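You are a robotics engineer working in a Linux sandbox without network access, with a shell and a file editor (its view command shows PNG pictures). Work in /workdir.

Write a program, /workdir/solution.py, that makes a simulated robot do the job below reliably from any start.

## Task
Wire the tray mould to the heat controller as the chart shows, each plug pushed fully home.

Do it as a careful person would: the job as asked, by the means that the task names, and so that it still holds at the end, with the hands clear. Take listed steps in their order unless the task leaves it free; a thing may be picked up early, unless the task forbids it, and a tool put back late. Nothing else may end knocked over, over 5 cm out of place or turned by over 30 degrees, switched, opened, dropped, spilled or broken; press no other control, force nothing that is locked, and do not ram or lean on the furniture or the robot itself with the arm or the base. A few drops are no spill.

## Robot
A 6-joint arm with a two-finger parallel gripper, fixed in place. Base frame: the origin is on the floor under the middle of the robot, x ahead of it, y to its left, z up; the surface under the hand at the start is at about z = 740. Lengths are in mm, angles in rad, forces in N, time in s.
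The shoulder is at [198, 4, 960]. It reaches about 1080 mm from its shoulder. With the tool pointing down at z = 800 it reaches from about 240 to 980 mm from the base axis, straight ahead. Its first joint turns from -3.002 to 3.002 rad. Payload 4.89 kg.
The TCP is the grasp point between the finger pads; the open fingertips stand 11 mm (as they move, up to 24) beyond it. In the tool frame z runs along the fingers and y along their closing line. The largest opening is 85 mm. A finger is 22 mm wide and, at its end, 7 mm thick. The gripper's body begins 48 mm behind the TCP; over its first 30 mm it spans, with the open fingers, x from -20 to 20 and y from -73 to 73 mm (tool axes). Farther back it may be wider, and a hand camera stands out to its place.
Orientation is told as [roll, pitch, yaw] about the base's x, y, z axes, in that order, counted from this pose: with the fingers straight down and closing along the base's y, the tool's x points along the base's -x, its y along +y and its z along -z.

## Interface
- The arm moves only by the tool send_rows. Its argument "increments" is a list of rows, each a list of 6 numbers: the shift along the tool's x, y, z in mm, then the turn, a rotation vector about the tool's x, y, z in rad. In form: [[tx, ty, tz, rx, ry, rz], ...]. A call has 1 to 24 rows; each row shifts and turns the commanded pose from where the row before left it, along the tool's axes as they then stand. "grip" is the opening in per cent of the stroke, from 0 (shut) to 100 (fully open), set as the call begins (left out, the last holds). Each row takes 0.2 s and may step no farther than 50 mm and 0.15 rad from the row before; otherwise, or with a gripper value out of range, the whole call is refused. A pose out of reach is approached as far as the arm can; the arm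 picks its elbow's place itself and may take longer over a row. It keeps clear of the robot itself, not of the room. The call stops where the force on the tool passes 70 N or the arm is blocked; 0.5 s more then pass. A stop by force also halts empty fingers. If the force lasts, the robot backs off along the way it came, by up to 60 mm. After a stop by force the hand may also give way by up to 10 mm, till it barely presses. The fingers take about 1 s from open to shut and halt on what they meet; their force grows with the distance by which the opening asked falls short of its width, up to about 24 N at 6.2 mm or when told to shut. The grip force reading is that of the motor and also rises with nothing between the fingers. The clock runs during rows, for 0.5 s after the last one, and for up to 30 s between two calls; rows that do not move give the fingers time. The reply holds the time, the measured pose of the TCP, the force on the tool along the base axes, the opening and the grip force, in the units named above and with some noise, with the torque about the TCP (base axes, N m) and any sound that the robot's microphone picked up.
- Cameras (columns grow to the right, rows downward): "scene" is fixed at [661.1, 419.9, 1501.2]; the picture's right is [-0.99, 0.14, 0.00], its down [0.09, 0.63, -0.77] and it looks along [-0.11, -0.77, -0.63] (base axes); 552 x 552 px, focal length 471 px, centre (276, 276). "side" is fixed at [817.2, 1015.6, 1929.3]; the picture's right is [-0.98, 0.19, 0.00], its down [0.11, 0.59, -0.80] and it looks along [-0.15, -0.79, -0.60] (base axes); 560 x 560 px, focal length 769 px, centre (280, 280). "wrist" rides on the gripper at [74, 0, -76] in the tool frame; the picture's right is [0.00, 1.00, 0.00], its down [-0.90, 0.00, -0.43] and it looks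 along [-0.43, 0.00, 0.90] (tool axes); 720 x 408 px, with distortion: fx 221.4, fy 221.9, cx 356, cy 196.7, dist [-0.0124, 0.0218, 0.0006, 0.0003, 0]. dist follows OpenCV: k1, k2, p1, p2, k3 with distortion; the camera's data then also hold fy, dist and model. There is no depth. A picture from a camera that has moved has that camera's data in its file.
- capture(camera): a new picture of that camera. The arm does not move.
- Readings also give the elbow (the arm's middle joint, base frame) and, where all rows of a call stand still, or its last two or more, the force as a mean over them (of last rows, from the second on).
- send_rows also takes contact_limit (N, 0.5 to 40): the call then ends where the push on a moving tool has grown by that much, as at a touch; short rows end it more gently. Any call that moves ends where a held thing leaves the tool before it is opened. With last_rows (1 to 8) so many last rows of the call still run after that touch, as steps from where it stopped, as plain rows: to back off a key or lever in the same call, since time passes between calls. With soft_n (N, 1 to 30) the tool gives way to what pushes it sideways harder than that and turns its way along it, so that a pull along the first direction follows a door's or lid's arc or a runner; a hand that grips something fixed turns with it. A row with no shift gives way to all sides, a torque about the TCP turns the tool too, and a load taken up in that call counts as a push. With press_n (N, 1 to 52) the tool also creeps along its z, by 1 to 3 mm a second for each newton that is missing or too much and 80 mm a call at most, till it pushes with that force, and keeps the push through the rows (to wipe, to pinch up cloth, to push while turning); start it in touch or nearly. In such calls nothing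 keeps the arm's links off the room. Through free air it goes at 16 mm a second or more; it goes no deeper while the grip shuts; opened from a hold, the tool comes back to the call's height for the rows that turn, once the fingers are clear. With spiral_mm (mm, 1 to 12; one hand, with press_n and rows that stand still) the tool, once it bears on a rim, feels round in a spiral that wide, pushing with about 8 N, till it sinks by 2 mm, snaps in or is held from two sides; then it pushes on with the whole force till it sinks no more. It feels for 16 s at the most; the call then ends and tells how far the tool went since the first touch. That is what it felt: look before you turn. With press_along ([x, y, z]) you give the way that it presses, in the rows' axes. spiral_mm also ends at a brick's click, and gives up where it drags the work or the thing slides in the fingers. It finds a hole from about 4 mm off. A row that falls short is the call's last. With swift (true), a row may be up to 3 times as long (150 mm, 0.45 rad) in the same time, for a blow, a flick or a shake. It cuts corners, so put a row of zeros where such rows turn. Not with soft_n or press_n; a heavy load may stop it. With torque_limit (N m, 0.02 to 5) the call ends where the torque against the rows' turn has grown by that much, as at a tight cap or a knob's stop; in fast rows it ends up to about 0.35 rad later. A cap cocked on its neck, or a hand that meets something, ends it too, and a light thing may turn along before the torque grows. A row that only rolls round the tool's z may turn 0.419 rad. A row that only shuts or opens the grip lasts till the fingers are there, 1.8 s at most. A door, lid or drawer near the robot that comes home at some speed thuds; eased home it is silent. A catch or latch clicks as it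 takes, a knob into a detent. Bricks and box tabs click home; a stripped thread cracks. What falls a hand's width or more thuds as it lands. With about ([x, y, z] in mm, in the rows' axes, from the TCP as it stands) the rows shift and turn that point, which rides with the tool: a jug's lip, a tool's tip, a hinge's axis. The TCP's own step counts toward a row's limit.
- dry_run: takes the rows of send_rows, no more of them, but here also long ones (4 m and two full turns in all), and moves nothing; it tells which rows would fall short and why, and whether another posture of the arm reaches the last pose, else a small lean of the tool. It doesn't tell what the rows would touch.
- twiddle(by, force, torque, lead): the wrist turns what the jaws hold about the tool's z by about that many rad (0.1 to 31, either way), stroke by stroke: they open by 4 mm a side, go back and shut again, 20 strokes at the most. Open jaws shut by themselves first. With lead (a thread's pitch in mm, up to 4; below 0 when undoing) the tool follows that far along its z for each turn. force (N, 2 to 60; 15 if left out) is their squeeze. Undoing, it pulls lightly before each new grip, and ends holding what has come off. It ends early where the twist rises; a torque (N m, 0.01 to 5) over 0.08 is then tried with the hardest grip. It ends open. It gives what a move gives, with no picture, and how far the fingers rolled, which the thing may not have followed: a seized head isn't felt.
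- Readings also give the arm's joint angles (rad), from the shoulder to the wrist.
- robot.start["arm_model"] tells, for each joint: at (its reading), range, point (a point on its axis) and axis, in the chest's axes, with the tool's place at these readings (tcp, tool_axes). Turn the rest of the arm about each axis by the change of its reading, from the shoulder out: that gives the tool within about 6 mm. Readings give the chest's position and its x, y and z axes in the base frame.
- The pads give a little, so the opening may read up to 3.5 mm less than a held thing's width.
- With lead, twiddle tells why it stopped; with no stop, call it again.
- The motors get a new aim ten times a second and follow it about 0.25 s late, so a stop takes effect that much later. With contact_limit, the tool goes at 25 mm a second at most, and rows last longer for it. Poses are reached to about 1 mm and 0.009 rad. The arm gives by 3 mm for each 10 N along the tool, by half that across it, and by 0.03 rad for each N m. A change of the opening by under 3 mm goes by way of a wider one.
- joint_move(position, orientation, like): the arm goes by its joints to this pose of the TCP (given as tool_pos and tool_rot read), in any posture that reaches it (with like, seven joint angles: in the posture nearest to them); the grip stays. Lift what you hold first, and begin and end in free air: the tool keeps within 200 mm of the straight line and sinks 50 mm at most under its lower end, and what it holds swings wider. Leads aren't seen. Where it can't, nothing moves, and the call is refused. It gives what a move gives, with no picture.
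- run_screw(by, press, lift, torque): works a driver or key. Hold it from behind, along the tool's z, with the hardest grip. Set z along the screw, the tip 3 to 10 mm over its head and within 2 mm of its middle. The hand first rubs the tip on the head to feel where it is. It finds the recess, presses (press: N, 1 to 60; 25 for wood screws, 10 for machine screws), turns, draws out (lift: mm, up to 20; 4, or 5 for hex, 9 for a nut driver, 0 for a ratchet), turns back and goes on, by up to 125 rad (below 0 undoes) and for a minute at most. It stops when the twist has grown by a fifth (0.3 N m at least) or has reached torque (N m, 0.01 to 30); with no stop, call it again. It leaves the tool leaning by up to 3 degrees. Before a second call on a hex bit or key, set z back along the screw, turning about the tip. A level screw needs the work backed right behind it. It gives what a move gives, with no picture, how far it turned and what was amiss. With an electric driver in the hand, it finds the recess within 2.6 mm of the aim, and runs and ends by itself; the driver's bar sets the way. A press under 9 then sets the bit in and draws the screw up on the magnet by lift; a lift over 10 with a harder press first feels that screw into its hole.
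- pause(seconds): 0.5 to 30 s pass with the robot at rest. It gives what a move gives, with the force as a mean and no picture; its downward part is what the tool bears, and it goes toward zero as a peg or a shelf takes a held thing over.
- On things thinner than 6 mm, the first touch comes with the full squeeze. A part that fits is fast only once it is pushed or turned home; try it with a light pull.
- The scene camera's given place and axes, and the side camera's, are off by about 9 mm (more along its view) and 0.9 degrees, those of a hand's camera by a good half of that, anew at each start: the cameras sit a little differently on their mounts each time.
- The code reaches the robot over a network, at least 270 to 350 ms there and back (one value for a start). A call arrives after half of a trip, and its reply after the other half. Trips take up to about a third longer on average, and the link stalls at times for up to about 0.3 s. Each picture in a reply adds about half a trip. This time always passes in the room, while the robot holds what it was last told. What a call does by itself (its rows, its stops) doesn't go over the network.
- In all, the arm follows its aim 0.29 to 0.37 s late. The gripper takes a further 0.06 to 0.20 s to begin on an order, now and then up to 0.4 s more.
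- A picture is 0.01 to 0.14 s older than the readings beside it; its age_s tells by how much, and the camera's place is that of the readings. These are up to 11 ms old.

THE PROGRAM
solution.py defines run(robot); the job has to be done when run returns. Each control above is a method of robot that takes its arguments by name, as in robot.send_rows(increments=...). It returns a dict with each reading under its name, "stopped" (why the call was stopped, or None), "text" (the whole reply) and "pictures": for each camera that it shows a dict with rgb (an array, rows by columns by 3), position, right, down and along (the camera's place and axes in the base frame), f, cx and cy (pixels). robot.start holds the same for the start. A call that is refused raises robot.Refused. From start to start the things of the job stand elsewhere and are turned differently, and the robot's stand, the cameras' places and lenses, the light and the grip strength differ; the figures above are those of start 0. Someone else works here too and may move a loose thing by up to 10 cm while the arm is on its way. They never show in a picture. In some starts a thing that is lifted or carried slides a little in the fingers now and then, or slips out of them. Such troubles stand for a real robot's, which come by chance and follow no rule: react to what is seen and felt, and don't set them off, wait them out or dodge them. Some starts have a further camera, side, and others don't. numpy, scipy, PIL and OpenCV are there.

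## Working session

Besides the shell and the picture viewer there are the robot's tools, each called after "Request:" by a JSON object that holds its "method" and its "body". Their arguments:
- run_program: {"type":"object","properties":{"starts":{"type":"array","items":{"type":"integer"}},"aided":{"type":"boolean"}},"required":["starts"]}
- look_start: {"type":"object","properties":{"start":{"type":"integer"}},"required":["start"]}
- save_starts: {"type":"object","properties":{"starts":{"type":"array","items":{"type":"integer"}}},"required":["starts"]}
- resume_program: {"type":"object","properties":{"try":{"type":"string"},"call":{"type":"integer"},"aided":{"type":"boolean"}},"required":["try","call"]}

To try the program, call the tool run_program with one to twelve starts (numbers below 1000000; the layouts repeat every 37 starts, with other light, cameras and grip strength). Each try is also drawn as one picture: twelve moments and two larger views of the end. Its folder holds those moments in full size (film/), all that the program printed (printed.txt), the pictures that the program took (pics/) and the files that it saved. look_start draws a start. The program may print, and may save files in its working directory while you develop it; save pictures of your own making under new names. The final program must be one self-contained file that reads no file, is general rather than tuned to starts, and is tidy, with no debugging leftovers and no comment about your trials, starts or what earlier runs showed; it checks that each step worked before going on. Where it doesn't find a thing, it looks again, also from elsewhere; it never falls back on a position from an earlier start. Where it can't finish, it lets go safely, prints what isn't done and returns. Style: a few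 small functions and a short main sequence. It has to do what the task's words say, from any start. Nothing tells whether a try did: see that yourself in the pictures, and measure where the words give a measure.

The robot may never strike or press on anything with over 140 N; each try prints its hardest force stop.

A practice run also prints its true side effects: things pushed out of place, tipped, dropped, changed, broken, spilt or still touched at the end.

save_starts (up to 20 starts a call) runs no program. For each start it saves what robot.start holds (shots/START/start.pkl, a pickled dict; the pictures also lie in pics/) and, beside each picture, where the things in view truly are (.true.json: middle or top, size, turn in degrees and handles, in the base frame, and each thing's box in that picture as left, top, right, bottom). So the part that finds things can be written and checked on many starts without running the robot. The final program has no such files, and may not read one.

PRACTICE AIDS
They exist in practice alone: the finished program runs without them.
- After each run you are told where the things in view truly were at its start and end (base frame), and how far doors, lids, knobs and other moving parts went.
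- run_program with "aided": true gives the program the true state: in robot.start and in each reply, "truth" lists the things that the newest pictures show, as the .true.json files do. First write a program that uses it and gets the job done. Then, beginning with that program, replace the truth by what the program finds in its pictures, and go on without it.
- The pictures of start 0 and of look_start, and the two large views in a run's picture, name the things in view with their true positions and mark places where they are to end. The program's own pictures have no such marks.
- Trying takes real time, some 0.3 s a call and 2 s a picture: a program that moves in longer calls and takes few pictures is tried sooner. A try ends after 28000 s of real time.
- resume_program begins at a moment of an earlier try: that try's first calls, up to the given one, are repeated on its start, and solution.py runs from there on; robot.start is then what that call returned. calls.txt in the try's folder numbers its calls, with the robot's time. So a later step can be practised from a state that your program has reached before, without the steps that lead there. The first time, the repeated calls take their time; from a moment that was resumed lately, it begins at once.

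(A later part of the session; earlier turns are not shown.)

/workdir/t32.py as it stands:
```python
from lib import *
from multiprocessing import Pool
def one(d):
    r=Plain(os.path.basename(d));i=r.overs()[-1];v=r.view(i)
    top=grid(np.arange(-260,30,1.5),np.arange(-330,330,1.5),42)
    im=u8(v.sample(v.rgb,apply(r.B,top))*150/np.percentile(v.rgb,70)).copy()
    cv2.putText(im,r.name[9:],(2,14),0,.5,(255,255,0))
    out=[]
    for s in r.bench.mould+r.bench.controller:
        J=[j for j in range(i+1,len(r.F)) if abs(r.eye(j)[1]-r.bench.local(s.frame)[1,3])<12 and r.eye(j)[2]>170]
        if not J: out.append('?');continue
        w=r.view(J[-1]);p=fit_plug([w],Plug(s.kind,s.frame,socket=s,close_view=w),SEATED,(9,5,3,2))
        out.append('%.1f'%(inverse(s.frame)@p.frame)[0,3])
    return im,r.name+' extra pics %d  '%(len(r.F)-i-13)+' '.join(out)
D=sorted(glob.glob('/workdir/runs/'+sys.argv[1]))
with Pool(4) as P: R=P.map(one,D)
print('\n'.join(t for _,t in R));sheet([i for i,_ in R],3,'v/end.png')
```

View /workdir/v/end.png

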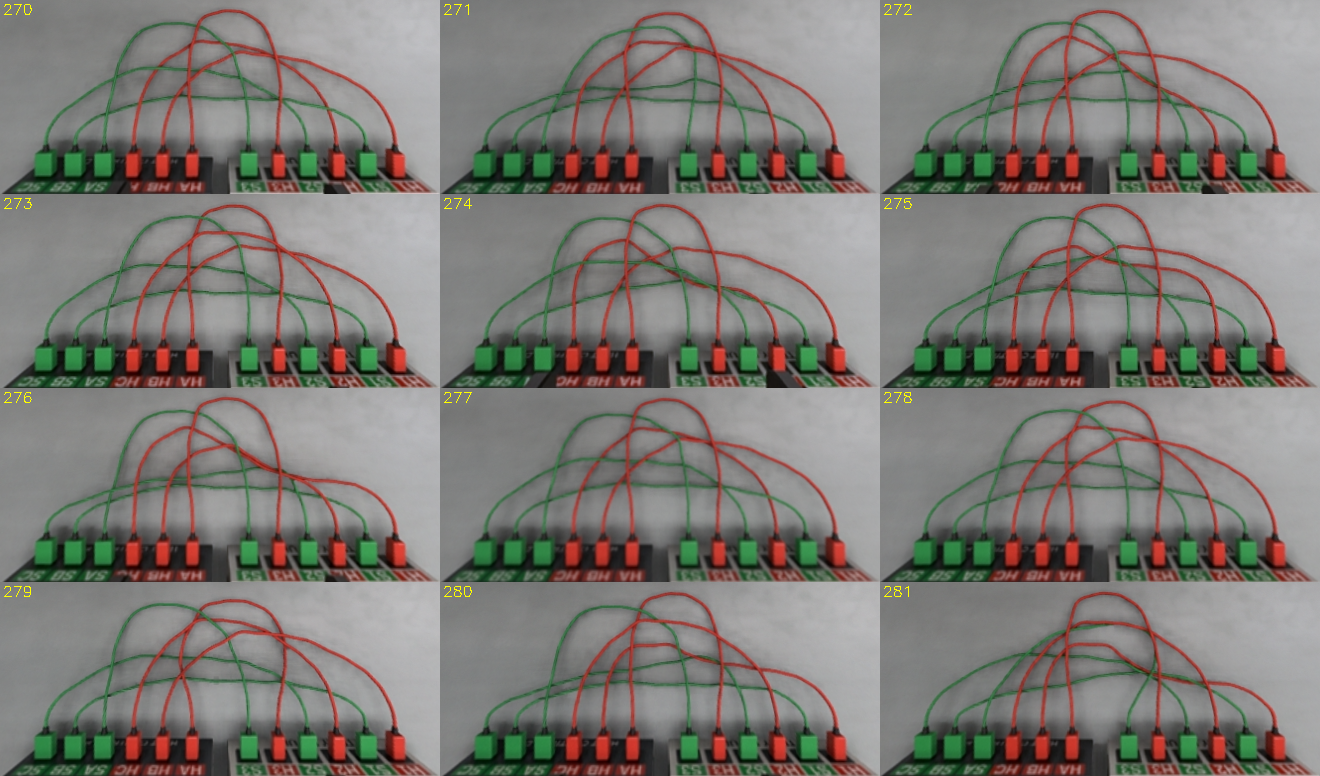

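Request:
{"method": "run_program", "body": {"starts": [282,283,284,285,286,287,288,289,290,291,292,293]}}

```text
start 282: the program ran to its end; ended at 825 s after 427 calls; force stops 0; side effects: none; picture: runs/027_start282/film.png
truly, at the start (base frame, mm): heater lead middle [476.0, -392.0, 744.0]; heater plug middle [669.0, -197.0, 749.0], turned -45.0 degrees; heater plug middle [283.0, -587.0, 749.0], turned 135.0 degrees; sensor lead middle [563.0, -362.0, 743.0]; sensor plug middle [757.0, -168.0, 746.0], turned -45.0 degrees; sensor plug middle [369.0, -556.0, 746.0], turned 135.0 degrees; heater lead middle [555.0, -506.0, 745.0]; heater plug middle [707.0, -277.0, 749.0], turned -36.0 degrees; heater plug middle [397.0, -730.0, 749.0], turned 146.0 degrees; sensor lead middle [618.0, -417.0, 743.0]; sensor plug middle [812.0, -223.0, 746.0], turned -45.0 degrees; sensor plug middle [424.0, -611.0, 746.0], turned 135.0 degrees; heater lead middle [666.0, -452.0, 744.0]; heater plug middle [863.0, -262.0, 749.0], turned -46.0 degrees; heater plug middle [483.0, -656.0, 749.0], turned 144.0 degrees; sensor lead middle [620.0, -550.0, 743.0]
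truly, at the end (base frame, mm): heater lead middle [601.0, -392.0, 759.0]; heater plug middle [750.0, -444.0, 782.0], turned -135.0 degrees; heater plug middle [659.0, -535.0, 782.0], turned -135.0 degrees; sensor lead middle [549.0, -452.0, 758.0]; sensor plug middle [718.0, -475.0, 782.0], turned -135.0 degrees; sensor plug middle [566.0, -628.0, 782.0], turned -135.0 degrees; heater lead middle [669.0, -365.0, 758.0]; heater plug middle [874.0, -320.0, 782.0], turned -135.0 degrees; heater plug middle [628.0, -566.0, 782.0], turned -135.0 degrees; sensor lead middle [634.0, -447.0, 761.0]; sensor plug middle [843.0, -351.0, 782.0], turned -135.0 degrees; sensor plug middle [535.0, -659.0, 782.0], turned -135.0 degrees; heater lead middle [611.0, -432.0, 758.0]; heater plug middle [812.0, -382.0, 782.0], turned -135.0 degrees; heater plug middle [597.0, -597.0, 782.0], turned -135.0 degrees; sensor lead middle [574.0, -484.0, 755.0]
Looking again, since a plug slipped from the fingers.
All six leads are wired as the chart shows.

start 283: the program ran to its end; ended at 805 s after 415 calls; force stops 0; side effects: none; picture: runs/027_start283/film.png
truly, at the start (base frame, mm): heater lead middle [437.0, -367.0, 744.0]; heater plug middle [634.0, -180.0, 749.0], turned -60.0 degrees; heater plug middle [251.0, -569.0, 749.0], turned 135.0 degrees; sensor lead middle [411.0, -453.0, 743.0]; sensor plug middle [605.0, -260.0, 746.0], turned -44.0 degrees; sensor plug middle [226.0, -654.0, 746.0], turned 138.0 degrees; heater lead middle [607.0, -369.0, 745.0]; heater plug middle [827.0, -206.0, 749.0], turned -56.0 degrees; heater plug middle [383.0, -527.0, 749.0], turned 126.0 degrees; sensor lead middle [547.0, -417.0, 743.0]; sensor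 plug middle [741.0, -223.0, 746.0], turned -45.0 degrees; sensor plug middle [354.0, -611.0, 746.0], turned 135.0 degrees; heater lead middle [546.0, -478.0, 744.0]; heater plug middle [740.0, -284.0, 749.0], turned -47.0 degrees; heater plug middle [353.0, -673.0, 749.0], turned 135.0 degrees; sensor lead middle [614.0, -481.0, 743.0]
truly, at the end (base frame, mm): heater lead middle [533.0, -389.0, 759.0]; heater plug middle [679.0, -444.0, 781.0], turned -135.0 degrees; heater plug middle [588.0, -535.0, 781.0], turned -135.0 degrees; sensor lead middle [469.0, -461.0, 758.0]; sensor plug middle [648.0, -475.0, 782.0], turned -135.0 degrees; sensor plug middle [495.0, -628.0, 782.0], turned -135.0 degrees; heater lead middle [600.0, -378.0, 759.0]; heater plug middle [804.0, -320.0, 782.0], turned -135.0 degrees; heater plug middle [558.0, -566.0, 782.0], turned -135.0 degrees; sensor lead middle [521.0, -475.0, 759.0]; sensor plug middle [710.0, -413.0, 782.0], turned -135.0 degrees; sensor plug middle [433.0, -690.0, 782.0], turned -135.0 degrees; heater lead middle [536.0, -424.0, 759.0]; heater plug middle [741.0, -382.0, 782.0], turned -135.0 degrees; heater plug middle [526.0, -597.0, 782.0], turned -135.0 degrees; sensor lead middle [568.0, -453.0, 756.0]
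Looking again, since a plug slid in the fingers.
All six leads are wired as the chart shows.

start 284: the program ran to its end; ended at 800 s after 429 calls; force stops 0; side effects: none; picture: runs/027_start284/film.png
truly, at the start (base frame, mm): heater lead middle [457.0, -246.0, 744.0]; heater plug middle [659.0, -60.0, 749.0], turned -47.0 degrees; heater plug middle [256.0, -433.0, 749.0], turned 134.0 degrees; sensor lead middle [492.0, -291.0, 743.0]; sensor plug middle [686.0, -98.0, 746.0], turned -45.0 degrees; sensor plug middle [298.0, -485.0, 746.0], turned 135.0 degrees; heater lead middle [458.0, -360.0, 744.0]; heater plug middle [659.0, -173.0, 749.0], turned -47.0 degrees; heater plug middle [258.0, -547.0, 749.0], turned 133.0 degrees; sensor lead middle [542.0, -336.0, 743.0]; sensor plug middle [741.0, -153.0, 746.0], turned -45.0 degrees; sensor plug middle [304.0, -428.0, 747.0], turned 82.0 degrees; heater lead middle [505.0, -414.0, 744.0]; heater plug middle [704.0, -225.0, 749.0], turned -47.0 degrees; heater plug middle [304.0, -600.0, 749.0], turned 128.0 degrees; sensor lead middle [582.0, -440.0, 743.0]
truly, at the end (base frame, mm): heater lead middle [597.0, -292.0, 765.0]; heater plug middle [804.0, -249.0, 782.0], turned -135.0 degrees; heater plug middle [558.0, -495.0, 782.0], turned -135.0 degrees; sensor lead middle [476.0, -383.0, 759.0]; sensor plug middle [648.0, -404.0, 782.0], turned -135.0 degrees; sensor plug middle [495.0, -557.0, 782.0], turned -135.0 degrees; heater lead middle [544.0, -333.0, 758.0]; heater plug middle [741.0, -311.0, 782.0], turned -135.0 degrees; heater plug middle [526.0, -526.0, 782.0], turned -135.0 degrees; sensor lead middle [503.0, -411.0, 757.0]; sensor plug middle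 [710.0, -342.0, 782.0], turned -135.0 degrees; sensor plug middle [433.0, -619.0, 782.0], turned -135.0 degrees; heater lead middle [530.0, -323.0, 758.0]; heater plug middle [679.0, -374.0, 782.0], turned -135.0 degrees; heater plug middle [589.0, -464.0, 782.0], turned -135.0 degrees; sensor lead middle [568.0, -383.0, 756.0]
All six leads are wired as the chart shows.

start 285: the program ran to its end; ended at 824 s after 447 calls; force stops 0; side effects: none; picture: runs/027_start285/film.png
truly, at the start (base frame, mm): heater lead middle [388.0, -373.0, 744.0]; heater plug middle [571.0, -169.0, 749.0], turned -42.0 degrees; heater plug middle [205.0, -578.0, 749.0], turned 138.0 degrees; sensor lead middle [566.0, -280.0, 744.0]; sensor plug middle [796.0, -133.0, 746.0], turned -57.0 degrees; sensor plug middle [329.0, -417.0, 750.0], turned 117.0 degrees; heater lead middle [466.0, -368.0, 745.0]; heater plug middle [661.0, -176.0, 749.0], turned -49.0 degrees; heater plug middle [272.0, -563.0, 749.0], turned 135.0 degrees; sensor lead middle [500.0, -372.0, 744.0]; sensor plug middle [636.0, -139.0, 747.0], turned -19.0 degrees; sensor plug middle [318.0, -576.0, 746.0], turned 135.0 degrees; heater lead middle [446.0, -503.0, 744.0]; heater plug middle [643.0, -311.0, 749.0], turned -46.0 degrees; heater plug middle [250.0, -694.0, 749.0], turned 134.0 degrees; sensor lead middle [603.0, -393.0, 743.0]
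truly, at the end (base frame, mm): heater lead middle [508.0, -367.0, 764.0]; heater plug middle [706.0, -347.0, 782.0], turned -135.0 degrees; heater plug middle [491.0, -562.0, 783.0], turned -135.0 degrees; sensor lead middle [475.0, -440.0, 763.0]; sensor plug middle [675.0, -377.0, 782.0], turned -135.0 degrees; sensor plug middle [397.0, -655.0, 782.0], turned -135.0 degrees; heater lead middle [492.0, -362.0, 759.0]; heater plug middle [644.0, -409.0, 782.0], turned -135.0 degrees; heater plug middle [553.0, -500.0, 782.0], turned -135.0 degrees; sensor lead middle [470.0, -455.0, 758.0]; sensor plug middle [612.0, -440.0, 782.0], turned -135.0 degrees; sensor plug middle [460.0, -592.0, 782.0], turned -135.0 degrees; heater lead middle [563.0, -331.0, 756.0]; heater plug middle [768.0, -285.0, 782.0], turned -135.0 degrees; heater plug middle [522.0, -531.0, 782.0], turned -135.0 degrees; sensor lead middle [533.0, -418.0, 758.0]
All six leads are wired as the chart shows.

start 286: the program ran to its end; ended at 815 s after 420 calls; force stops 0; side effects: none; picture: runs/027_start286/film.png
truly, at the start (base frame, mm): heater lead middle [628.0, -265.0, 744.0]; heater plug middle [830.0, -80.0, 749.0], turned -53.0 degrees; heater plug middle [435.0, -460.0, 749.0], turned 134.0 degrees; sensor lead middle [572.0, -387.0, 743.0]; sensor plug middle [751.0, -179.0, 746.0], turned -42.0 degrees; sensor plug middle [396.0, -597.0, 746.0], turned 140.0 degrees; heater lead middle [647.0, -348.0, 744.0]; heater plug middle [829.0, -143.0, 749.0], turned -42.0 degrees; heater plug middle [465.0, -554.0, 749.0], turned 138.0 degrees; sensor lead middle [748.0, -333.0, 743.0]; sensor plug middle [910.0, -112.0, 746.0], turned -42.0 degrees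; sensor plug middle [601.0, -564.0, 748.0], turned 145.0 degrees; heater lead middle [600.0, -413.0, 746.0]; heater plug middle [788.0, -215.0, 749.0], turned -53.0 degrees; heater plug middle [428.0, -627.0, 749.0], turned 137.0 degrees; sensor lead middle [716.0, -456.0, 743.0]
truly, at the end (base frame, mm): heater lead middle [676.0, -317.0, 759.0]; heater plug middle [820.0, -374.0, 782.0], turned -135.0 degrees; heater plug middle [730.0, -464.0, 782.0], turned -135.0 degrees; sensor lead middle [613.0, -388.0, 758.0]; sensor plug middle [789.0, -405.0, 782.0], turned -135.0 degrees; sensor plug middle [636.0, -557.0, 782.0], turned -135.0 degrees; heater lead middle [738.0, -297.0, 761.0]; heater plug middle [945.0, -249.0, 782.0], turned -135.0 degrees; heater plug middle [699.0, -495.0, 782.0], turned -135.0 degrees; sensor lead middle [646.0, -412.0, 757.0]; sensor plug middle [851.0, -342.0, 782.0], turned -135.0 degrees; sensor plug middle [574.0, -620.0, 782.0], turned -135.0 degrees; heater lead middle [685.0, -335.0, 758.0]; heater plug middle [882.0, -312.0, 782.0], turned -135.0 degrees; heater plug middle [668.0, -527.0, 782.0], turned -135.0 degrees; sensor lead middle [709.0, -384.0, 756.0]
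All six leads are wired as the chart shows.

start 287: the program ran to its end; ended at 929 s after 517 calls; force stops 0; side effects: none; picture: runs/027_start287/film.png
truly, at the start (base frame, mm): heater lead middle [486.0, -368.0, 744.0]; heater plug middle [696.0, -201.0, 749.0], turned -66.0 degrees; heater plug middle [337.0, -593.0, 749.0], turned 155.0 degrees; sensor lead middle [617.0, -340.0, 744.0]; sensor plug middle [792.0, -133.0, 746.0], turned -45.0 degrees; sensor plug middle [504.0, -583.0, 750.0], turned 169.0 degrees; heater lead middle [600.0, -504.0, 745.0]; heater plug middle [796.0, -318.0, 749.0], turned -37.0 degrees; heater plug middle [393.0, -679.0, 749.0], turned 141.0 degrees; sensor lead middle [653.0, -382.0, 743.0]; sensor plug middle [847.0, -188.0, 746.0], turned -45.0 degrees; sensor plug middle [460.0, -576.0, 746.0], turned 135.0 degrees; heater lead middle [666.0, -429.0, 744.0]; heater plug middle [858.0, -232.0, 749.0], turned -45.0 degrees; heater plug middle [487.0, -635.0, 749.0], turned 138.0 degrees; sensor lead middle [697.0, -458.0, 743.0]
truly, at the end (base frame, mm): heater lead middle [633.0, -360.0, 760.0]; heater plug middle [785.0, -409.0, 781.0], turned -135.0 degrees; heater plug middle [695.0, -500.0, 782.0], turned -135.0 degrees; sensor lead middle [608.0, -442.0, 766.0]; sensor plug middle [816.0, -378.0, 782.0], turned -135.0 degrees; sensor plug middle [539.0, -655.0, 782.0], turned -135.0 degrees; heater lead middle [703.0, -329.0, 760.0]; heater plug middle [909.0, -285.0, 781.0], turned -135.0 degrees; heater plug middle [663.0, -531.0, 782.0], turned -135.0 degrees; sensor lead middle [578.0, -424.0, 757.0]; sensor plug middle [754.0, -440.0, 782.0], turned -135.0 degrees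; sensor plug middle [601.0, -593.0, 782.0], turned -135.0 degrees; heater lead middle [654.0, -367.0, 756.0]; heater plug middle [847.0, -347.0, 782.0], turned -135.0 degrees; heater plug middle [632.0, -562.0, 782.0], turned -135.0 degrees; sensor lead middle [672.0, -417.0, 762.0]
All six leads are wired as the chart shows.

start 288: the program ran to its end; ended at 810 s after 409 calls; force stops 0; side effects: none; picture: runs/027_start288/film.png
truly, at the start (base frame, mm): heater lead middle [501.0, -215.0, 744.0]; heater plug middle [700.0, -28.0, 749.0], turned -46.0 degrees; heater plug middle [302.0, -403.0, 749.0], turned 134.0 degrees; sensor lead middle [528.0, -256.0, 743.0]; sensor plug middle [721.0, -62.0, 746.0], turned -45.0 degrees; sensor plug middle [334.0, -450.0, 746.0], turned 135.0 degrees; heater lead middle [416.0, -327.0, 745.0]; heater plug middle [583.0, -110.0, 749.0], turned -39.0 degrees; heater plug middle [238.0, -536.0, 749.0], turned 141.0 degrees; sensor lead middle [583.0, -309.0, 743.0]; sensor plug middle [778.0, -116.0, 746.0], turned -45.0 degrees; sensor plug middle [381.0, -494.0, 746.0], turned 131.0 degrees; heater lead middle [510.0, -412.0, 744.0]; heater plug middle [718.0, -233.0, 749.0], turned -49.0 degrees; heater plug middle [302.0, -591.0, 749.0], turned 131.0 degrees; sensor lead middle [638.0, -366.0, 743.0]
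truly, at the end (base frame, mm): heater lead middle [571.0, -281.0, 760.0]; heater plug middle [715.0, -338.0, 782.0], turned -135.0 degrees; heater plug middle [624.0, -429.0, 782.0], turned -135.0 degrees; sensor lead middle [511.0, -349.0, 757.0]; sensor plug middle [683.0, -369.0, 782.0], turned -135.0 degrees; sensor plug middle [530.0, -522.0, 782.0], turned -135.0 degrees; heater lead middle [632.0, -259.0, 761.0]; heater plug middle [839.0, -214.0, 782.0], turned -135.0 degrees; heater plug middle [593.0, -460.0, 782.0], turned -135.0 degrees; sensor lead middle [544.0, -369.0, 759.0]; sensor plug middle [745.0, -307.0, 782.0], turned -135.0 degrees; sensor plug middle [468.0, -584.0, 782.0], turned -135.0 degrees; heater lead middle [574.0, -318.0, 759.0]; heater plug middle [777.0, -276.0, 782.0], turned -135.0 degrees; heater plug middle [562.0, -491.0, 782.0], turned -135.0 degrees; sensor lead middle [603.0, -348.0, 757.0]
All six leads are wired as the chart shows.

start 289: the program ran to its end; ended at 970 s after 499 calls; force stops 0; side effects: none; picture: runs/027_start289/film.png
truly, at the start (base frame, mm): heater lead middle [509.0, -478.0, 745.0]; heater plug middle [711.0, -294.0, 749.0], turned -42.0 degrees; heater plug middle [312.0, -667.0, 749.0], turned 137.0 degrees; sensor lead middle [592.0, -318.0, 743.0]; sensor plug middle [783.0, -121.0, 746.0], turned -44.0 degrees; sensor plug middle [402.0, -515.0, 746.0], turned 136.0 degrees; heater lead middle [571.0, -397.0, 744.0]; heater plug middle [767.0, -205.0, 749.0], turned -45.0 degrees; heater plug middle [368.0, -579.0, 749.0], turned 121.0 degrees; sensor lead middle [730.0, -379.0, 743.0]; sensor plug middle [962.0, -239.0, 746.0], turned -58.0 degrees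; sensor plug middle [505.0, -529.0, 746.0], turned 132.0 degrees; heater lead middle [611.0, -467.0, 745.0]; heater plug middle [809.0, -279.0, 749.0], turned -56.0 degrees; heater plug middle [411.0, -654.0, 749.0], turned 133.0 degrees; sensor lead middle [658.0, -470.0, 747.0]
truly, at the end (base frame, mm): heater lead middle [605.0, -418.0, 761.0]; heater plug middle [812.0, -382.0, 782.0], turned -135.0 degrees; heater plug middle [597.0, -597.0, 782.0], turned -135.0 degrees; sensor lead middle [543.0, -458.0, 759.0]; sensor plug middle [718.0, -475.0, 782.0], turned -135.0 degrees; sensor plug middle [566.0, -628.0, 782.0], turned -135.0 degrees; heater lead middle [670.0, -363.0, 761.0]; heater plug middle [874.0, -320.0, 782.0], turned -135.0 degrees; heater plug middle [628.0, -566.0, 782.0], turned -135.0 degrees; sensor lead middle [632.0, -451.0, 759.0]; sensor plug middle [843.0, -351.0, 782.0], turned -135.0 degrees; sensor plug middle [535.0, -659.0, 782.0], turned -135.0 degrees; heater lead middle [622.0, -463.0, 760.0]; heater plug middle [750.0, -444.0, 782.0], turned -135.0 degrees; heater plug middle [659.0, -535.0, 782.0], turned -135.0 degrees; sensor lead middle [596.0, -479.0, 760.0]
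Looking again, since a plug slipped from the fingers.
All six leads are wired as the chart shows.

start 290: the program ran to its end; ended at 846 s after 459 calls; force stops 0; side effects: none; picture: runs/027_start290/film.png
truly, at the start (base frame, mm): heater lead middle [572.0, -362.0, 744.0]; heater plug middle [759.0, -161.0, 749.0], turned -43.0 degrees; heater plug middle [385.0, -563.0, 749.0], turned 137.0 degrees; sensor lead middle [667.0, -308.0, 743.0]; sensor plug middle [853.0, -106.0, 746.0], turned -43.0 degrees; sensor plug middle [481.0, -509.0, 746.0], turned 137.0 degrees; heater lead middle [622.0, -438.0, 744.0]; heater plug middle [819.0, -248.0, 749.0], turned -46.0 degrees; heater plug middle [425.0, -629.0, 749.0], turned 134.0 degrees; sensor lead middle [751.0, -385.0, 743.0]; sensor plug middle [953.0, -198.0, 746.0], turned -48.0 degrees; sensor plug middle [550.0, -571.0, 746.0], turned 133.0 degrees; heater lead middle [710.0, -450.0, 744.0]; heater plug middle [917.0, -271.0, 749.0], turned -56.0 degrees; heater plug middle [520.0, -649.0, 749.0], turned 137.0 degrees; sensor lead middle [663.0, -533.0, 743.0]
truly, at the end (base frame, mm): heater lead middle [670.0, -395.0, 759.0]; heater plug middle [821.0, -444.0, 782.0], turned -135.0 degrees; heater plug middle [730.0, -535.0, 782.0], turned -135.0 degrees; sensor lead middle [619.0, -453.0, 758.0]; sensor plug middle [789.0, -475.0, 782.0], turned -135.0 degrees; sensor plug middle [636.0, -628.0, 782.0], turned -135.0 degrees; heater lead middle [685.0, -404.0, 758.0]; heater plug middle [883.0, -382.0, 782.0], turned -135.0 degrees; heater plug middle [668.0, -597.0, 782.0], turned -135.0 degrees; sensor lead middle [707.0, -448.0, 758.0]; sensor plug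 middle [914.0, -351.0, 782.0], turned -135.0 degrees; sensor plug middle [605.0, -659.0, 782.0], turned -135.0 degrees; heater lead middle [740.0, -391.0, 758.0]; heater plug middle [945.0, -320.0, 782.0], turned -135.0 degrees; heater plug middle [699.0, -566.0, 782.0], turned -135.0 degrees; sensor lead middle [654.0, -489.0, 756.0]
All six leads are wired as the chart shows.

start 291: the program ran to its end; ended at 817 s after 433 calls; force stops 0; side effects: none; picture: runs/027_start291/film.png
truly, at the start (base frame, mm): heater lead middle [484.0, -396.0, 745.0]; heater plug middle [636.0, -168.0, 749.0], turned -41.0 degrees; heater plug middle [335.0, -626.0, 749.0], turned 144.0 degrees; sensor lead middle [563.0, -291.0, 743.0]; sensor plug middle [757.0, -98.0, 746.0], turned -45.0 degrees; sensor plug middle [369.0, -485.0, 746.0], turned 135.0 degrees; heater lead middle [575.0, -337.0, 744.0]; heater plug middle [768.0, -142.0, 749.0], turned -45.0 degrees; heater plug middle [380.0, -531.0, 749.0], turned 132.0 degrees; sensor lead middle [618.0, -347.0, 743.0]; sensor plug middle [812.0, -153.0, 746.0], turned -45.0 degrees; sensor plug middle [424.0, -540.0, 746.0], turned 135.0 degrees; heater lead middle [570.0, -473.0, 744.0]; heater plug middle [759.0, -274.0, 749.0], turned -44.0 degrees; heater plug middle [380.0, -672.0, 749.0], turned 136.0 degrees; sensor lead middle [694.0, -395.0, 743.0]
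truly, at the end (base frame, mm): heater lead middle [667.0, -293.0, 764.0]; heater plug middle [874.0, -249.0, 782.0], turned -135.0 degrees; heater plug middle [628.0, -495.0, 782.0], turned -135.0 degrees; sensor lead middle [553.0, -377.0, 759.0]; sensor plug middle [718.0, -405.0, 782.0], turned -135.0 degrees; sensor plug middle [566.0, -557.0, 782.0], turned -135.0 degrees; heater lead middle [615.0, -333.0, 758.0]; heater plug middle [812.0, -312.0, 782.0], turned -135.0 degrees; heater plug middle [597.0, -526.0, 782.0], turned -135.0 degrees; sensor lead middle [574.0, -411.0, 757.0]; sensor plug middle [780.0, -342.0, 782.0], turned -135.0 degrees; sensor plug middle [503.0, -619.0, 782.0], turned -135.0 degrees; heater lead middle [588.0, -344.0, 759.0]; heater plug middle [750.0, -374.0, 782.0], turned -135.0 degrees; heater plug middle [659.0, -464.0, 782.0], turned -135.0 degrees; sensor lead middle [638.0, -383.0, 757.0]
All six leads are wired as the chart shows.

start 292: the program ran to its end; ended at 923 s after 474 calls; force stops 0; side effects: none; picture: runs/027_start292/film.png
truly, at the start (base frame, mm): heater lead middle [458.0, -213.0, 744.0]; heater plug middle [641.0, -9.0, 749.0], turned -38.0 degrees; heater plug middle [262.0, -405.0, 749.0], turned 134.0 degrees; sensor lead middle [567.0, -130.0, 743.0]; sensor plug middle [750.0, 75.0, 746.0], turned -40.0 degrees; sensor plug middle [384.0, -334.0, 746.0], turned 139.0 degrees; heater lead middle [640.0, -170.0, 744.0]; heater plug middle [849.0, 8.0, 749.0], turned -50.0 degrees; heater plug middle [431.0, -348.0, 749.0], turned 130.0 degrees; sensor lead middle [602.0, -358.0, 743.0]; sensor plug middle [793.0, -163.0, 748.0], turned -48.0 degrees; sensor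 plug middle [406.0, -548.0, 746.0], turned 136.0 degrees; heater lead middle [526.0, -353.0, 744.0]; heater plug middle [711.0, -151.0, 749.0], turned -42.0 degrees; heater plug middle [341.0, -556.0, 749.0], turned 138.0 degrees; sensor lead middle [683.0, -257.0, 743.0]
truly, at the end (base frame, mm): heater lead middle [563.0, -218.0, 759.0]; heater plug middle [714.0, -268.0, 782.0], turned -135.0 degrees; heater plug middle [624.0, -358.0, 782.0], turned -135.0 degrees; sensor lead middle [513.0, -276.0, 760.0]; sensor plug middle [683.0, -299.0, 782.0], turned -135.0 degrees; sensor plug middle [530.0, -451.0, 782.0], turned -135.0 degrees; heater lead middle [634.0, -187.0, 758.0]; heater plug middle [839.0, -143.0, 782.0], turned -135.0 degrees; heater plug middle [593.0, -389.0, 782.0], turned -135.0 degrees; sensor lead middle [537.0, -307.0, 757.0]; sensor plug middle [745.0, -236.0, 782.0], turned -135.0 degrees; sensor plug middle [468.0, -514.0, 782.0], turned -135.0 degrees; heater lead middle [582.0, -266.0, 760.0]; heater plug middle [777.0, -206.0, 782.0], turned 84.0 degrees; heater plug middle [562.0, -420.0, 782.0], turned -135.0 degrees; sensor lead middle [596.0, -276.0, 762.0]
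All six leads are wired as the chart shows.

start 293: the program ran to its end; ended at 854 s after 465 calls; force stops 0; side effects: none; picture: runs/027_start293/film.png
truly, at the start (base frame, mm): heater lead middle [491.0, -358.0, 744.0]; heater plug middle [694.0, -174.0, 749.0], turned -48.0 degrees; heater plug middle [287.0, -542.0, 749.0], turned 132.0 degrees; sensor lead middle [487.0, -497.0, 743.0]; sensor plug middle [653.0, -281.0, 746.0], turned -44.0 degrees; sensor plug middle [320.0, -714.0, 746.0], turned 143.0 degrees; heater lead middle [525.0, -413.0, 745.0]; heater plug middle [739.0, -243.0, 749.0], turned -45.0 degrees; heater plug middle [315.0, -588.0, 749.0], turned 129.0 degrees; sensor lead middle [689.0, -408.0, 743.0]; sensor plug middle [924.0, -269.0, 746.0], turned -55.0 degrees; sensor plug middle [461.0, -556.0, 746.0], turned 129.0 degrees; heater lead middle [587.0, -478.0, 745.0]; heater plug middle [781.0, -284.0, 749.0], turned -45.0 degrees; heater plug middle [382.0, -661.0, 749.0], turned 127.0 degrees; sensor lead middle [635.0, -504.0, 744.0]
truly, at the end (base frame, mm): heater lead middle [566.0, -427.0, 759.0]; heater plug middle [714.0, -480.0, 782.0], turned -135.0 degrees; heater plug middle [624.0, -570.0, 782.0], turned -135.0 degrees; sensor lead middle [508.0, -493.0, 759.0]; sensor plug middle [683.0, -510.0, 782.0], turned -135.0 degrees; sensor plug middle [530.0, -663.0, 782.0], turned -135.0 degrees; heater lead middle [633.0, -401.0, 758.0]; heater plug middle [839.0, -355.0, 782.0], turned -135.0 degrees; heater plug middle [593.0, -601.0, 781.0], turned -135.0 degrees; sensor lead middle [597.0, -480.0, 767.0]; sensor plug middle [808.0, -386.0, 782.0], turned -135.0 degrees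; sensor plug middle [499.0, -694.0, 782.0], turned -135.0 degrees; heater lead middle [576.0, -461.0, 758.0]; heater plug middle [777.0, -418.0, 782.0], turned -135.0 degrees; heater plug middle [562.0, -633.0, 782.0], turned -135.0 degrees; sensor lead middle [540.0, -518.0, 757.0]
Looking again, since a plug slipped from the fingers.
All six leads are wired as the chart shows.
```

```bash
cd /workdir && python t32.py '027_*'
```

```text
027_start282 extra pics 0  0.1 0.3 -0.1 0.2 -0.0 0.1 0.0 -0.1 -0.2 0.1 0.0 0.1
027_start283 extra pics 0  0.1 0.3 0.1 0.3 -0.4 0.3 -0.2 0.3 0.3 0.4 0.3 0.5
027_start284 extra pics 0  0.2 0.3 -0.1 0.1 -0.1 0.2 -0.1 0.1 0.0 0.4 0.5 0.5
027_start285 extra pics 2  -0.0 0.1 0.2 0.0 -0.7 -0.0 -0.2 0.1 -0.5 -0.2 0.1 -0.2
027_start286 extra pics 0  0.0 0.3 -0.2 0.3 -0.1 0.1 -0.3 -0.3 -0.0 0.2 0.3 0.4
027_start287 extra pics 0  -0.2 0.3 -0.2 0.2 -0.2 -0.0 0.1 -0.1 -0.2 0.4 0.1 0.1
027_start288 extra pics 0  -0.3 0.4 -0.3 0.2 -0.2 0.4 0.0 -0.3 0.2 0.4 0.3 0.4
027_start289 extra pics 0  0.3 0.3 0.1 0.2 -0.0 0.1 -0.1 -0.1 0.1 0.3 0.1 0.1
027_start290 extra pics 0  -0.1 0.4 -0.1 0.2 -0.2 0.2 0.1 -0.0 0.2 0.3 0.2 -0.1
027_start291 extra pics 0  -0.3 0.3 -0.0 0.4 -0.0 0.3 0.0 -0.1 0.0 0.5 0.3 0.4
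027_start292 extra pics 0  0.1 0.3 0.1 0.4 -0.0 0.5 -0.2 -0.1 -0.2 0.1 0.1 0.2
027_start293 extra pics 0  0.0 0.3 -0.2 0.3 -0.1 0.2 0.1 -0.3 -0.1 0.3 0.3 0.1
```

View /workdir/v/end.png

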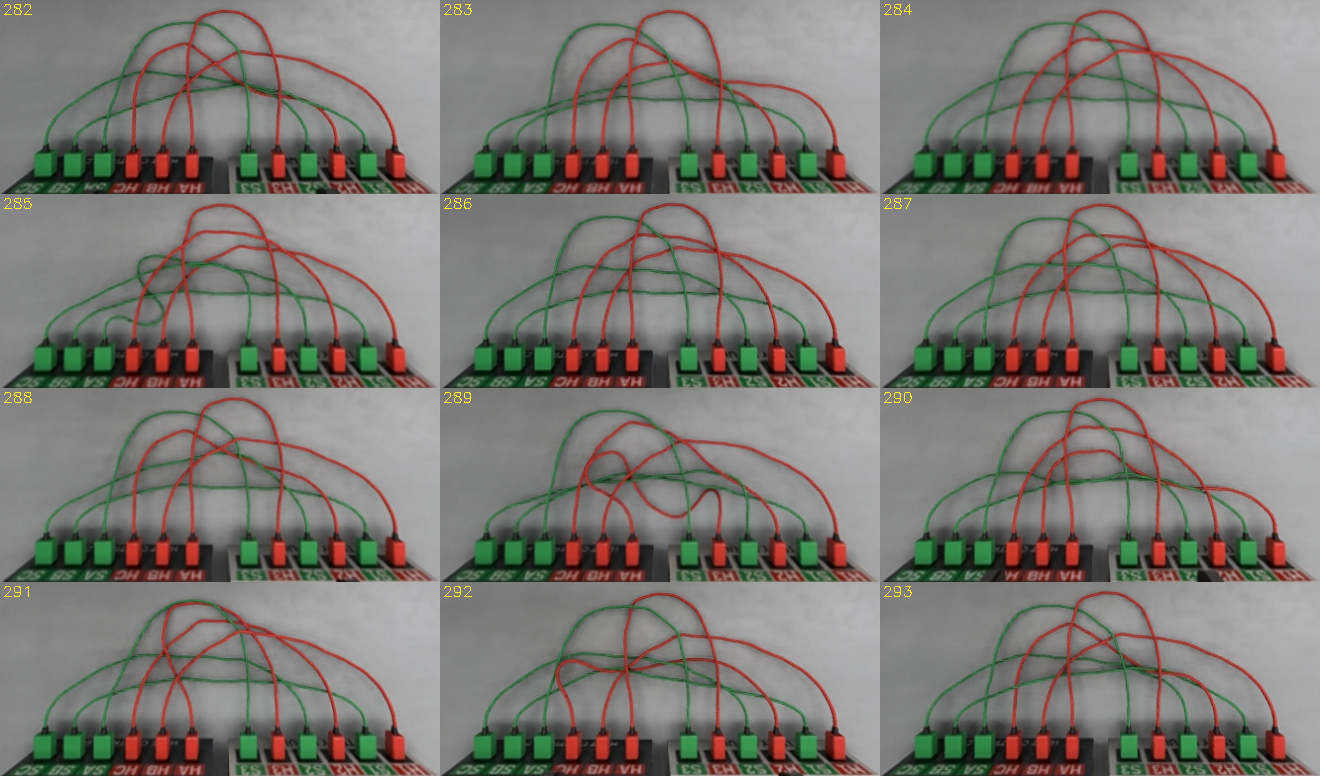

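Request:
{"method": "run_program", "body": {"starts": [294,295]}}

```text
start 294: the program ran to its end; ended at 940 s after 507 calls; force stops 0; side effects: none; picture: runs/028_start294/film.png
truly, at the start (base frame, mm): heater lead middle [450.0, -294.0, 744.0]; heater plug middle [636.0, -93.0, 749.0], turned -42.0 degrees; heater plug middle [268.0, -499.0, 749.0], turned 138.0 degrees; sensor lead middle [570.0, -206.0, 743.0]; sensor plug middle [758.0, -8.0, 746.0], turned -45.0 degrees; sensor plug middle [405.0, -422.0, 749.0], turned 147.0 degrees; heater lead middle [501.0, -349.0, 744.0]; heater plug middle [695.0, -155.0, 749.0], turned -45.0 degrees; heater plug middle [307.0, -543.0, 749.0], turned 135.0 degrees; sensor lead middle [583.0, -311.0, 743.0]; sensor plug middle [776.0, -118.0, 746.0], turned -45.0 degrees; sensor plug middle [389.0, -505.0, 746.0], turned 135.0 degrees; heater lead middle [587.0, -412.0, 744.0]; heater plug middle [796.0, -233.0, 749.0], turned -49.0 degrees; heater plug middle [379.0, -591.0, 749.0], turned 131.0 degrees; sensor lead middle [692.0, -342.0, 743.0]
truly, at the end (base frame, mm): heater lead middle [569.0, -283.0, 760.0]; heater plug middle [714.0, -338.0, 782.0], turned -135.0 degrees; heater plug middle [624.0, -429.0, 782.0], turned -135.0 degrees; sensor lead middle [514.0, -347.0, 758.0]; sensor plug middle [683.0, -369.0, 782.0], turned -135.0 degrees; sensor plug middle [530.0, -522.0, 782.0], turned -135.0 degrees; heater lead middle [634.0, -258.0, 758.0]; heater plug middle [839.0, -214.0, 782.0], turned -135.0 degrees; heater plug middle [593.0, -460.0, 782.0], turned -135.0 degrees; sensor lead middle [536.0, -374.0, 763.0]; sensor plug middle [745.0, -307.0, 782.0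], turned -135.0 degrees; sensor plug middle [468.0, -584.0, 782.0], turned -135.0 degrees; heater lead middle [576.0, -327.0, 757.0]; heater plug middle [777.0, -276.0, 782.0], turned -135.0 degrees; heater plug middle [562.0, -491.0, 782.0], turned -135.0 degrees; sensor lead middle [602.0, -343.0, 760.0]
All six leads are wired as the chart shows.

start 295: the program ran to its end; ended at 815 s after 426 calls; force stops 0; side effects: none; picture: runs/028_start295/film.png
truly, at the start (base frame, mm): heater lead middle [582.0, -326.0, 744.0]; heater plug middle [772.0, -128.0, 749.0], turned -44.0 degrees; heater plug middle [391.0, -523.0, 749.0], turned 136.0 degrees; sensor lead middle [645.0, -352.0, 743.0]; sensor plug middle [838.0, -158.0, 746.0], turned -45.0 degrees; sensor plug middle [452.0, -547.0, 746.0], turned 135.0 degrees; heater lead middle [644.0, -406.0, 744.0]; heater plug middle [838.0, -212.0, 749.0], turned -45.0 degrees; heater plug middle [450.0, -601.0, 749.0], turned 135.0 degrees; sensor lead middle [688.0, -416.0, 744.0]; sensor plug middle [882.0, -224.0, 746.0], turned -45.0 degrees; sensor plug middle [495.0, -610.0, 746.0], turned 138.0 degrees; heater lead middle [716.0, -502.0, 744.0]; heater plug middle [922.0, -321.0, 749.0], turned -46.0 degrees; heater plug middle [509.0, -684.0, 749.0], turned 131.0 degrees; sensor lead middle [601.0, -525.0, 743.0]
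truly, at the end (base frame, mm): heater lead middle [670.0, -394.0, 760.0]; heater plug middle [820.0, -444.0, 782.0], turned -135.0 degrees; heater plug middle [730.0, -535.0, 782.0], turned -135.0 degrees; sensor lead middle [619.0, -453.0, 758.0]; sensor plug middle [789.0, -475.0, 782.0], turned -135.0 degrees; sensor plug middle [636.0, -628.0, 782.0], turned -135.0 degrees; heater lead middle [740.0, -365.0, 759.0]; heater plug middle [945.0, -320.0, 782.0], turned -135.0 degrees; heater plug middle [699.0, -566.0, 782.0], turned -135.0 degrees; sensor lead middle [705.0, -447.0, 762.0]; sensor plug middle [914.0, -351.0, 782.0], turned -135.0 degrees; sensor plug middle [605.0, -659.0, 782.0], turned -135.0 degrees; heater lead middle [682.0, -432.0, 758.0]; heater plug middle [883.0, -382.0, 782.0], turned -135.0 degrees; heater plug middle [668.0, -597.0, 782.0], turned -135.0 degrees; sensor lead middle [643.0, -486.0, 756.0]
All six leads are wired as the chart shows.
```

```bash
cd /workdir && python t32.py '028_*'; cat runs/02[5-8]_*/printed.txt | sort | uniq -c; for d in runs/02[5-8]_*; do cmp -s $d/solution.py solution.py || echo differs $d; done; grep -n -E "open\(|truth|pickle|DBG|note\(|imwrite|os\." solution.py; grep -c "" solution.py; grep -h -o -i -E "thud[a-z]*" runs/02[5-8]_*/calls.txt | sort | uniq -c; grep -n "#" solution.py | grep -v -- "-----" | cut -c1-150
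```

```text
028_start294 extra pics 0  0.4 0.4 0.1 0.6 0.2 0.4 0.3 0.2 0.2 0.1 0.3 0.4
028_start295 extra pics 1  -0.5 0.5 0.1 0.2 0.1 0.2 -0.4 -0.1 -0.2 0.4 -0.2 0.3
     38 All six leads are wired as the chart shows.
      3 Looking again, since a plug slid in the fingers.
     11 Looking again, since a plug slipped from the fingers.
      2 Looking again, since something is in the fingers' way.
1224
13:RED, GREEN = 1, -1                     # heater and sensor; the sign of their tint
16:BENCH_Z = 740.0                        # a first guess; the cameras refine it
17:BENCH_EDGE = -298.0                    # the bench's front edge, counted from the panels
19:# A socket panel. Its frame: x into the panel, y to the left, z up, origin amid the sockets.
24:# Bearing, elevation, tilt and roll of the camera in degrees, and its distance from a panel.
27:# Place and lean of the hand over the bench.
31:# A plug. Its frame: x along the pins, z up, origin amid the body.
34:# How far a fit may shift and turn a plug, by what keeps it in place.
40:FINGER_PLAY = 7.0                      # by how much the fingers open wider than what they take
110:        # Above zero for red, below zero for green, near zero for grey, brown and brass.
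181:        self.correction = np.eye(4)    # from the hand camera's given place to its true one
444:    socket: "Socket" = None            # the one it is in, if any
445:    lead: np.ndarray = None            # points along its half of the lead
446:    overview: View = None              # the view of the whole bench that it was found in
575:    frame: np.ndarray                  # that of a plug which is fully home in it
576:    partner: "Socket" = None           # the one that the chart joins it to
578:    tries: int = 0                     # steps spent on filling it
593:        self.bumps = []                # points where the fingers have lately met something unseen
723:        self.handled = None            # the index of the plug that the hand has moved since the last look
794:    tool: np.ndarray                   # the tool's pose in the plug's frame
847:    # Fingertips, fingers, knuckles, links, body and camera: from x, to x, half width, from height.
```

View /workdir/runs/028_start295/film.png

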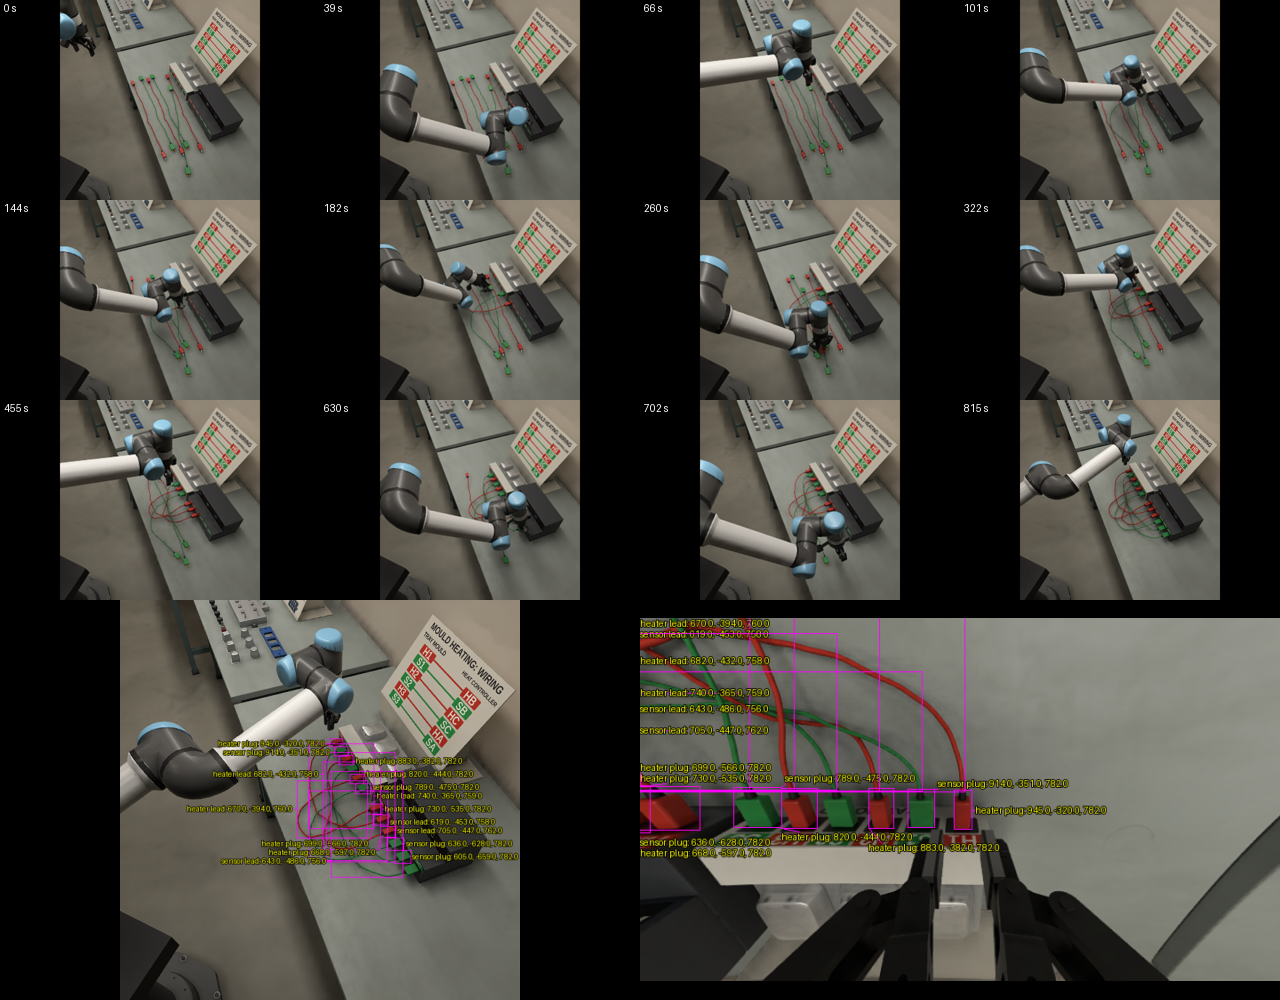

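View /workdir/v/end.png

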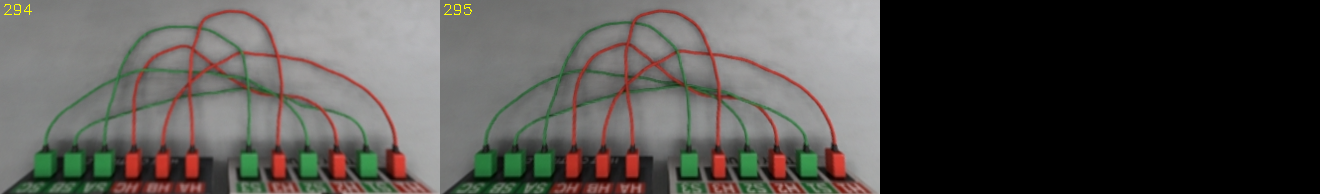

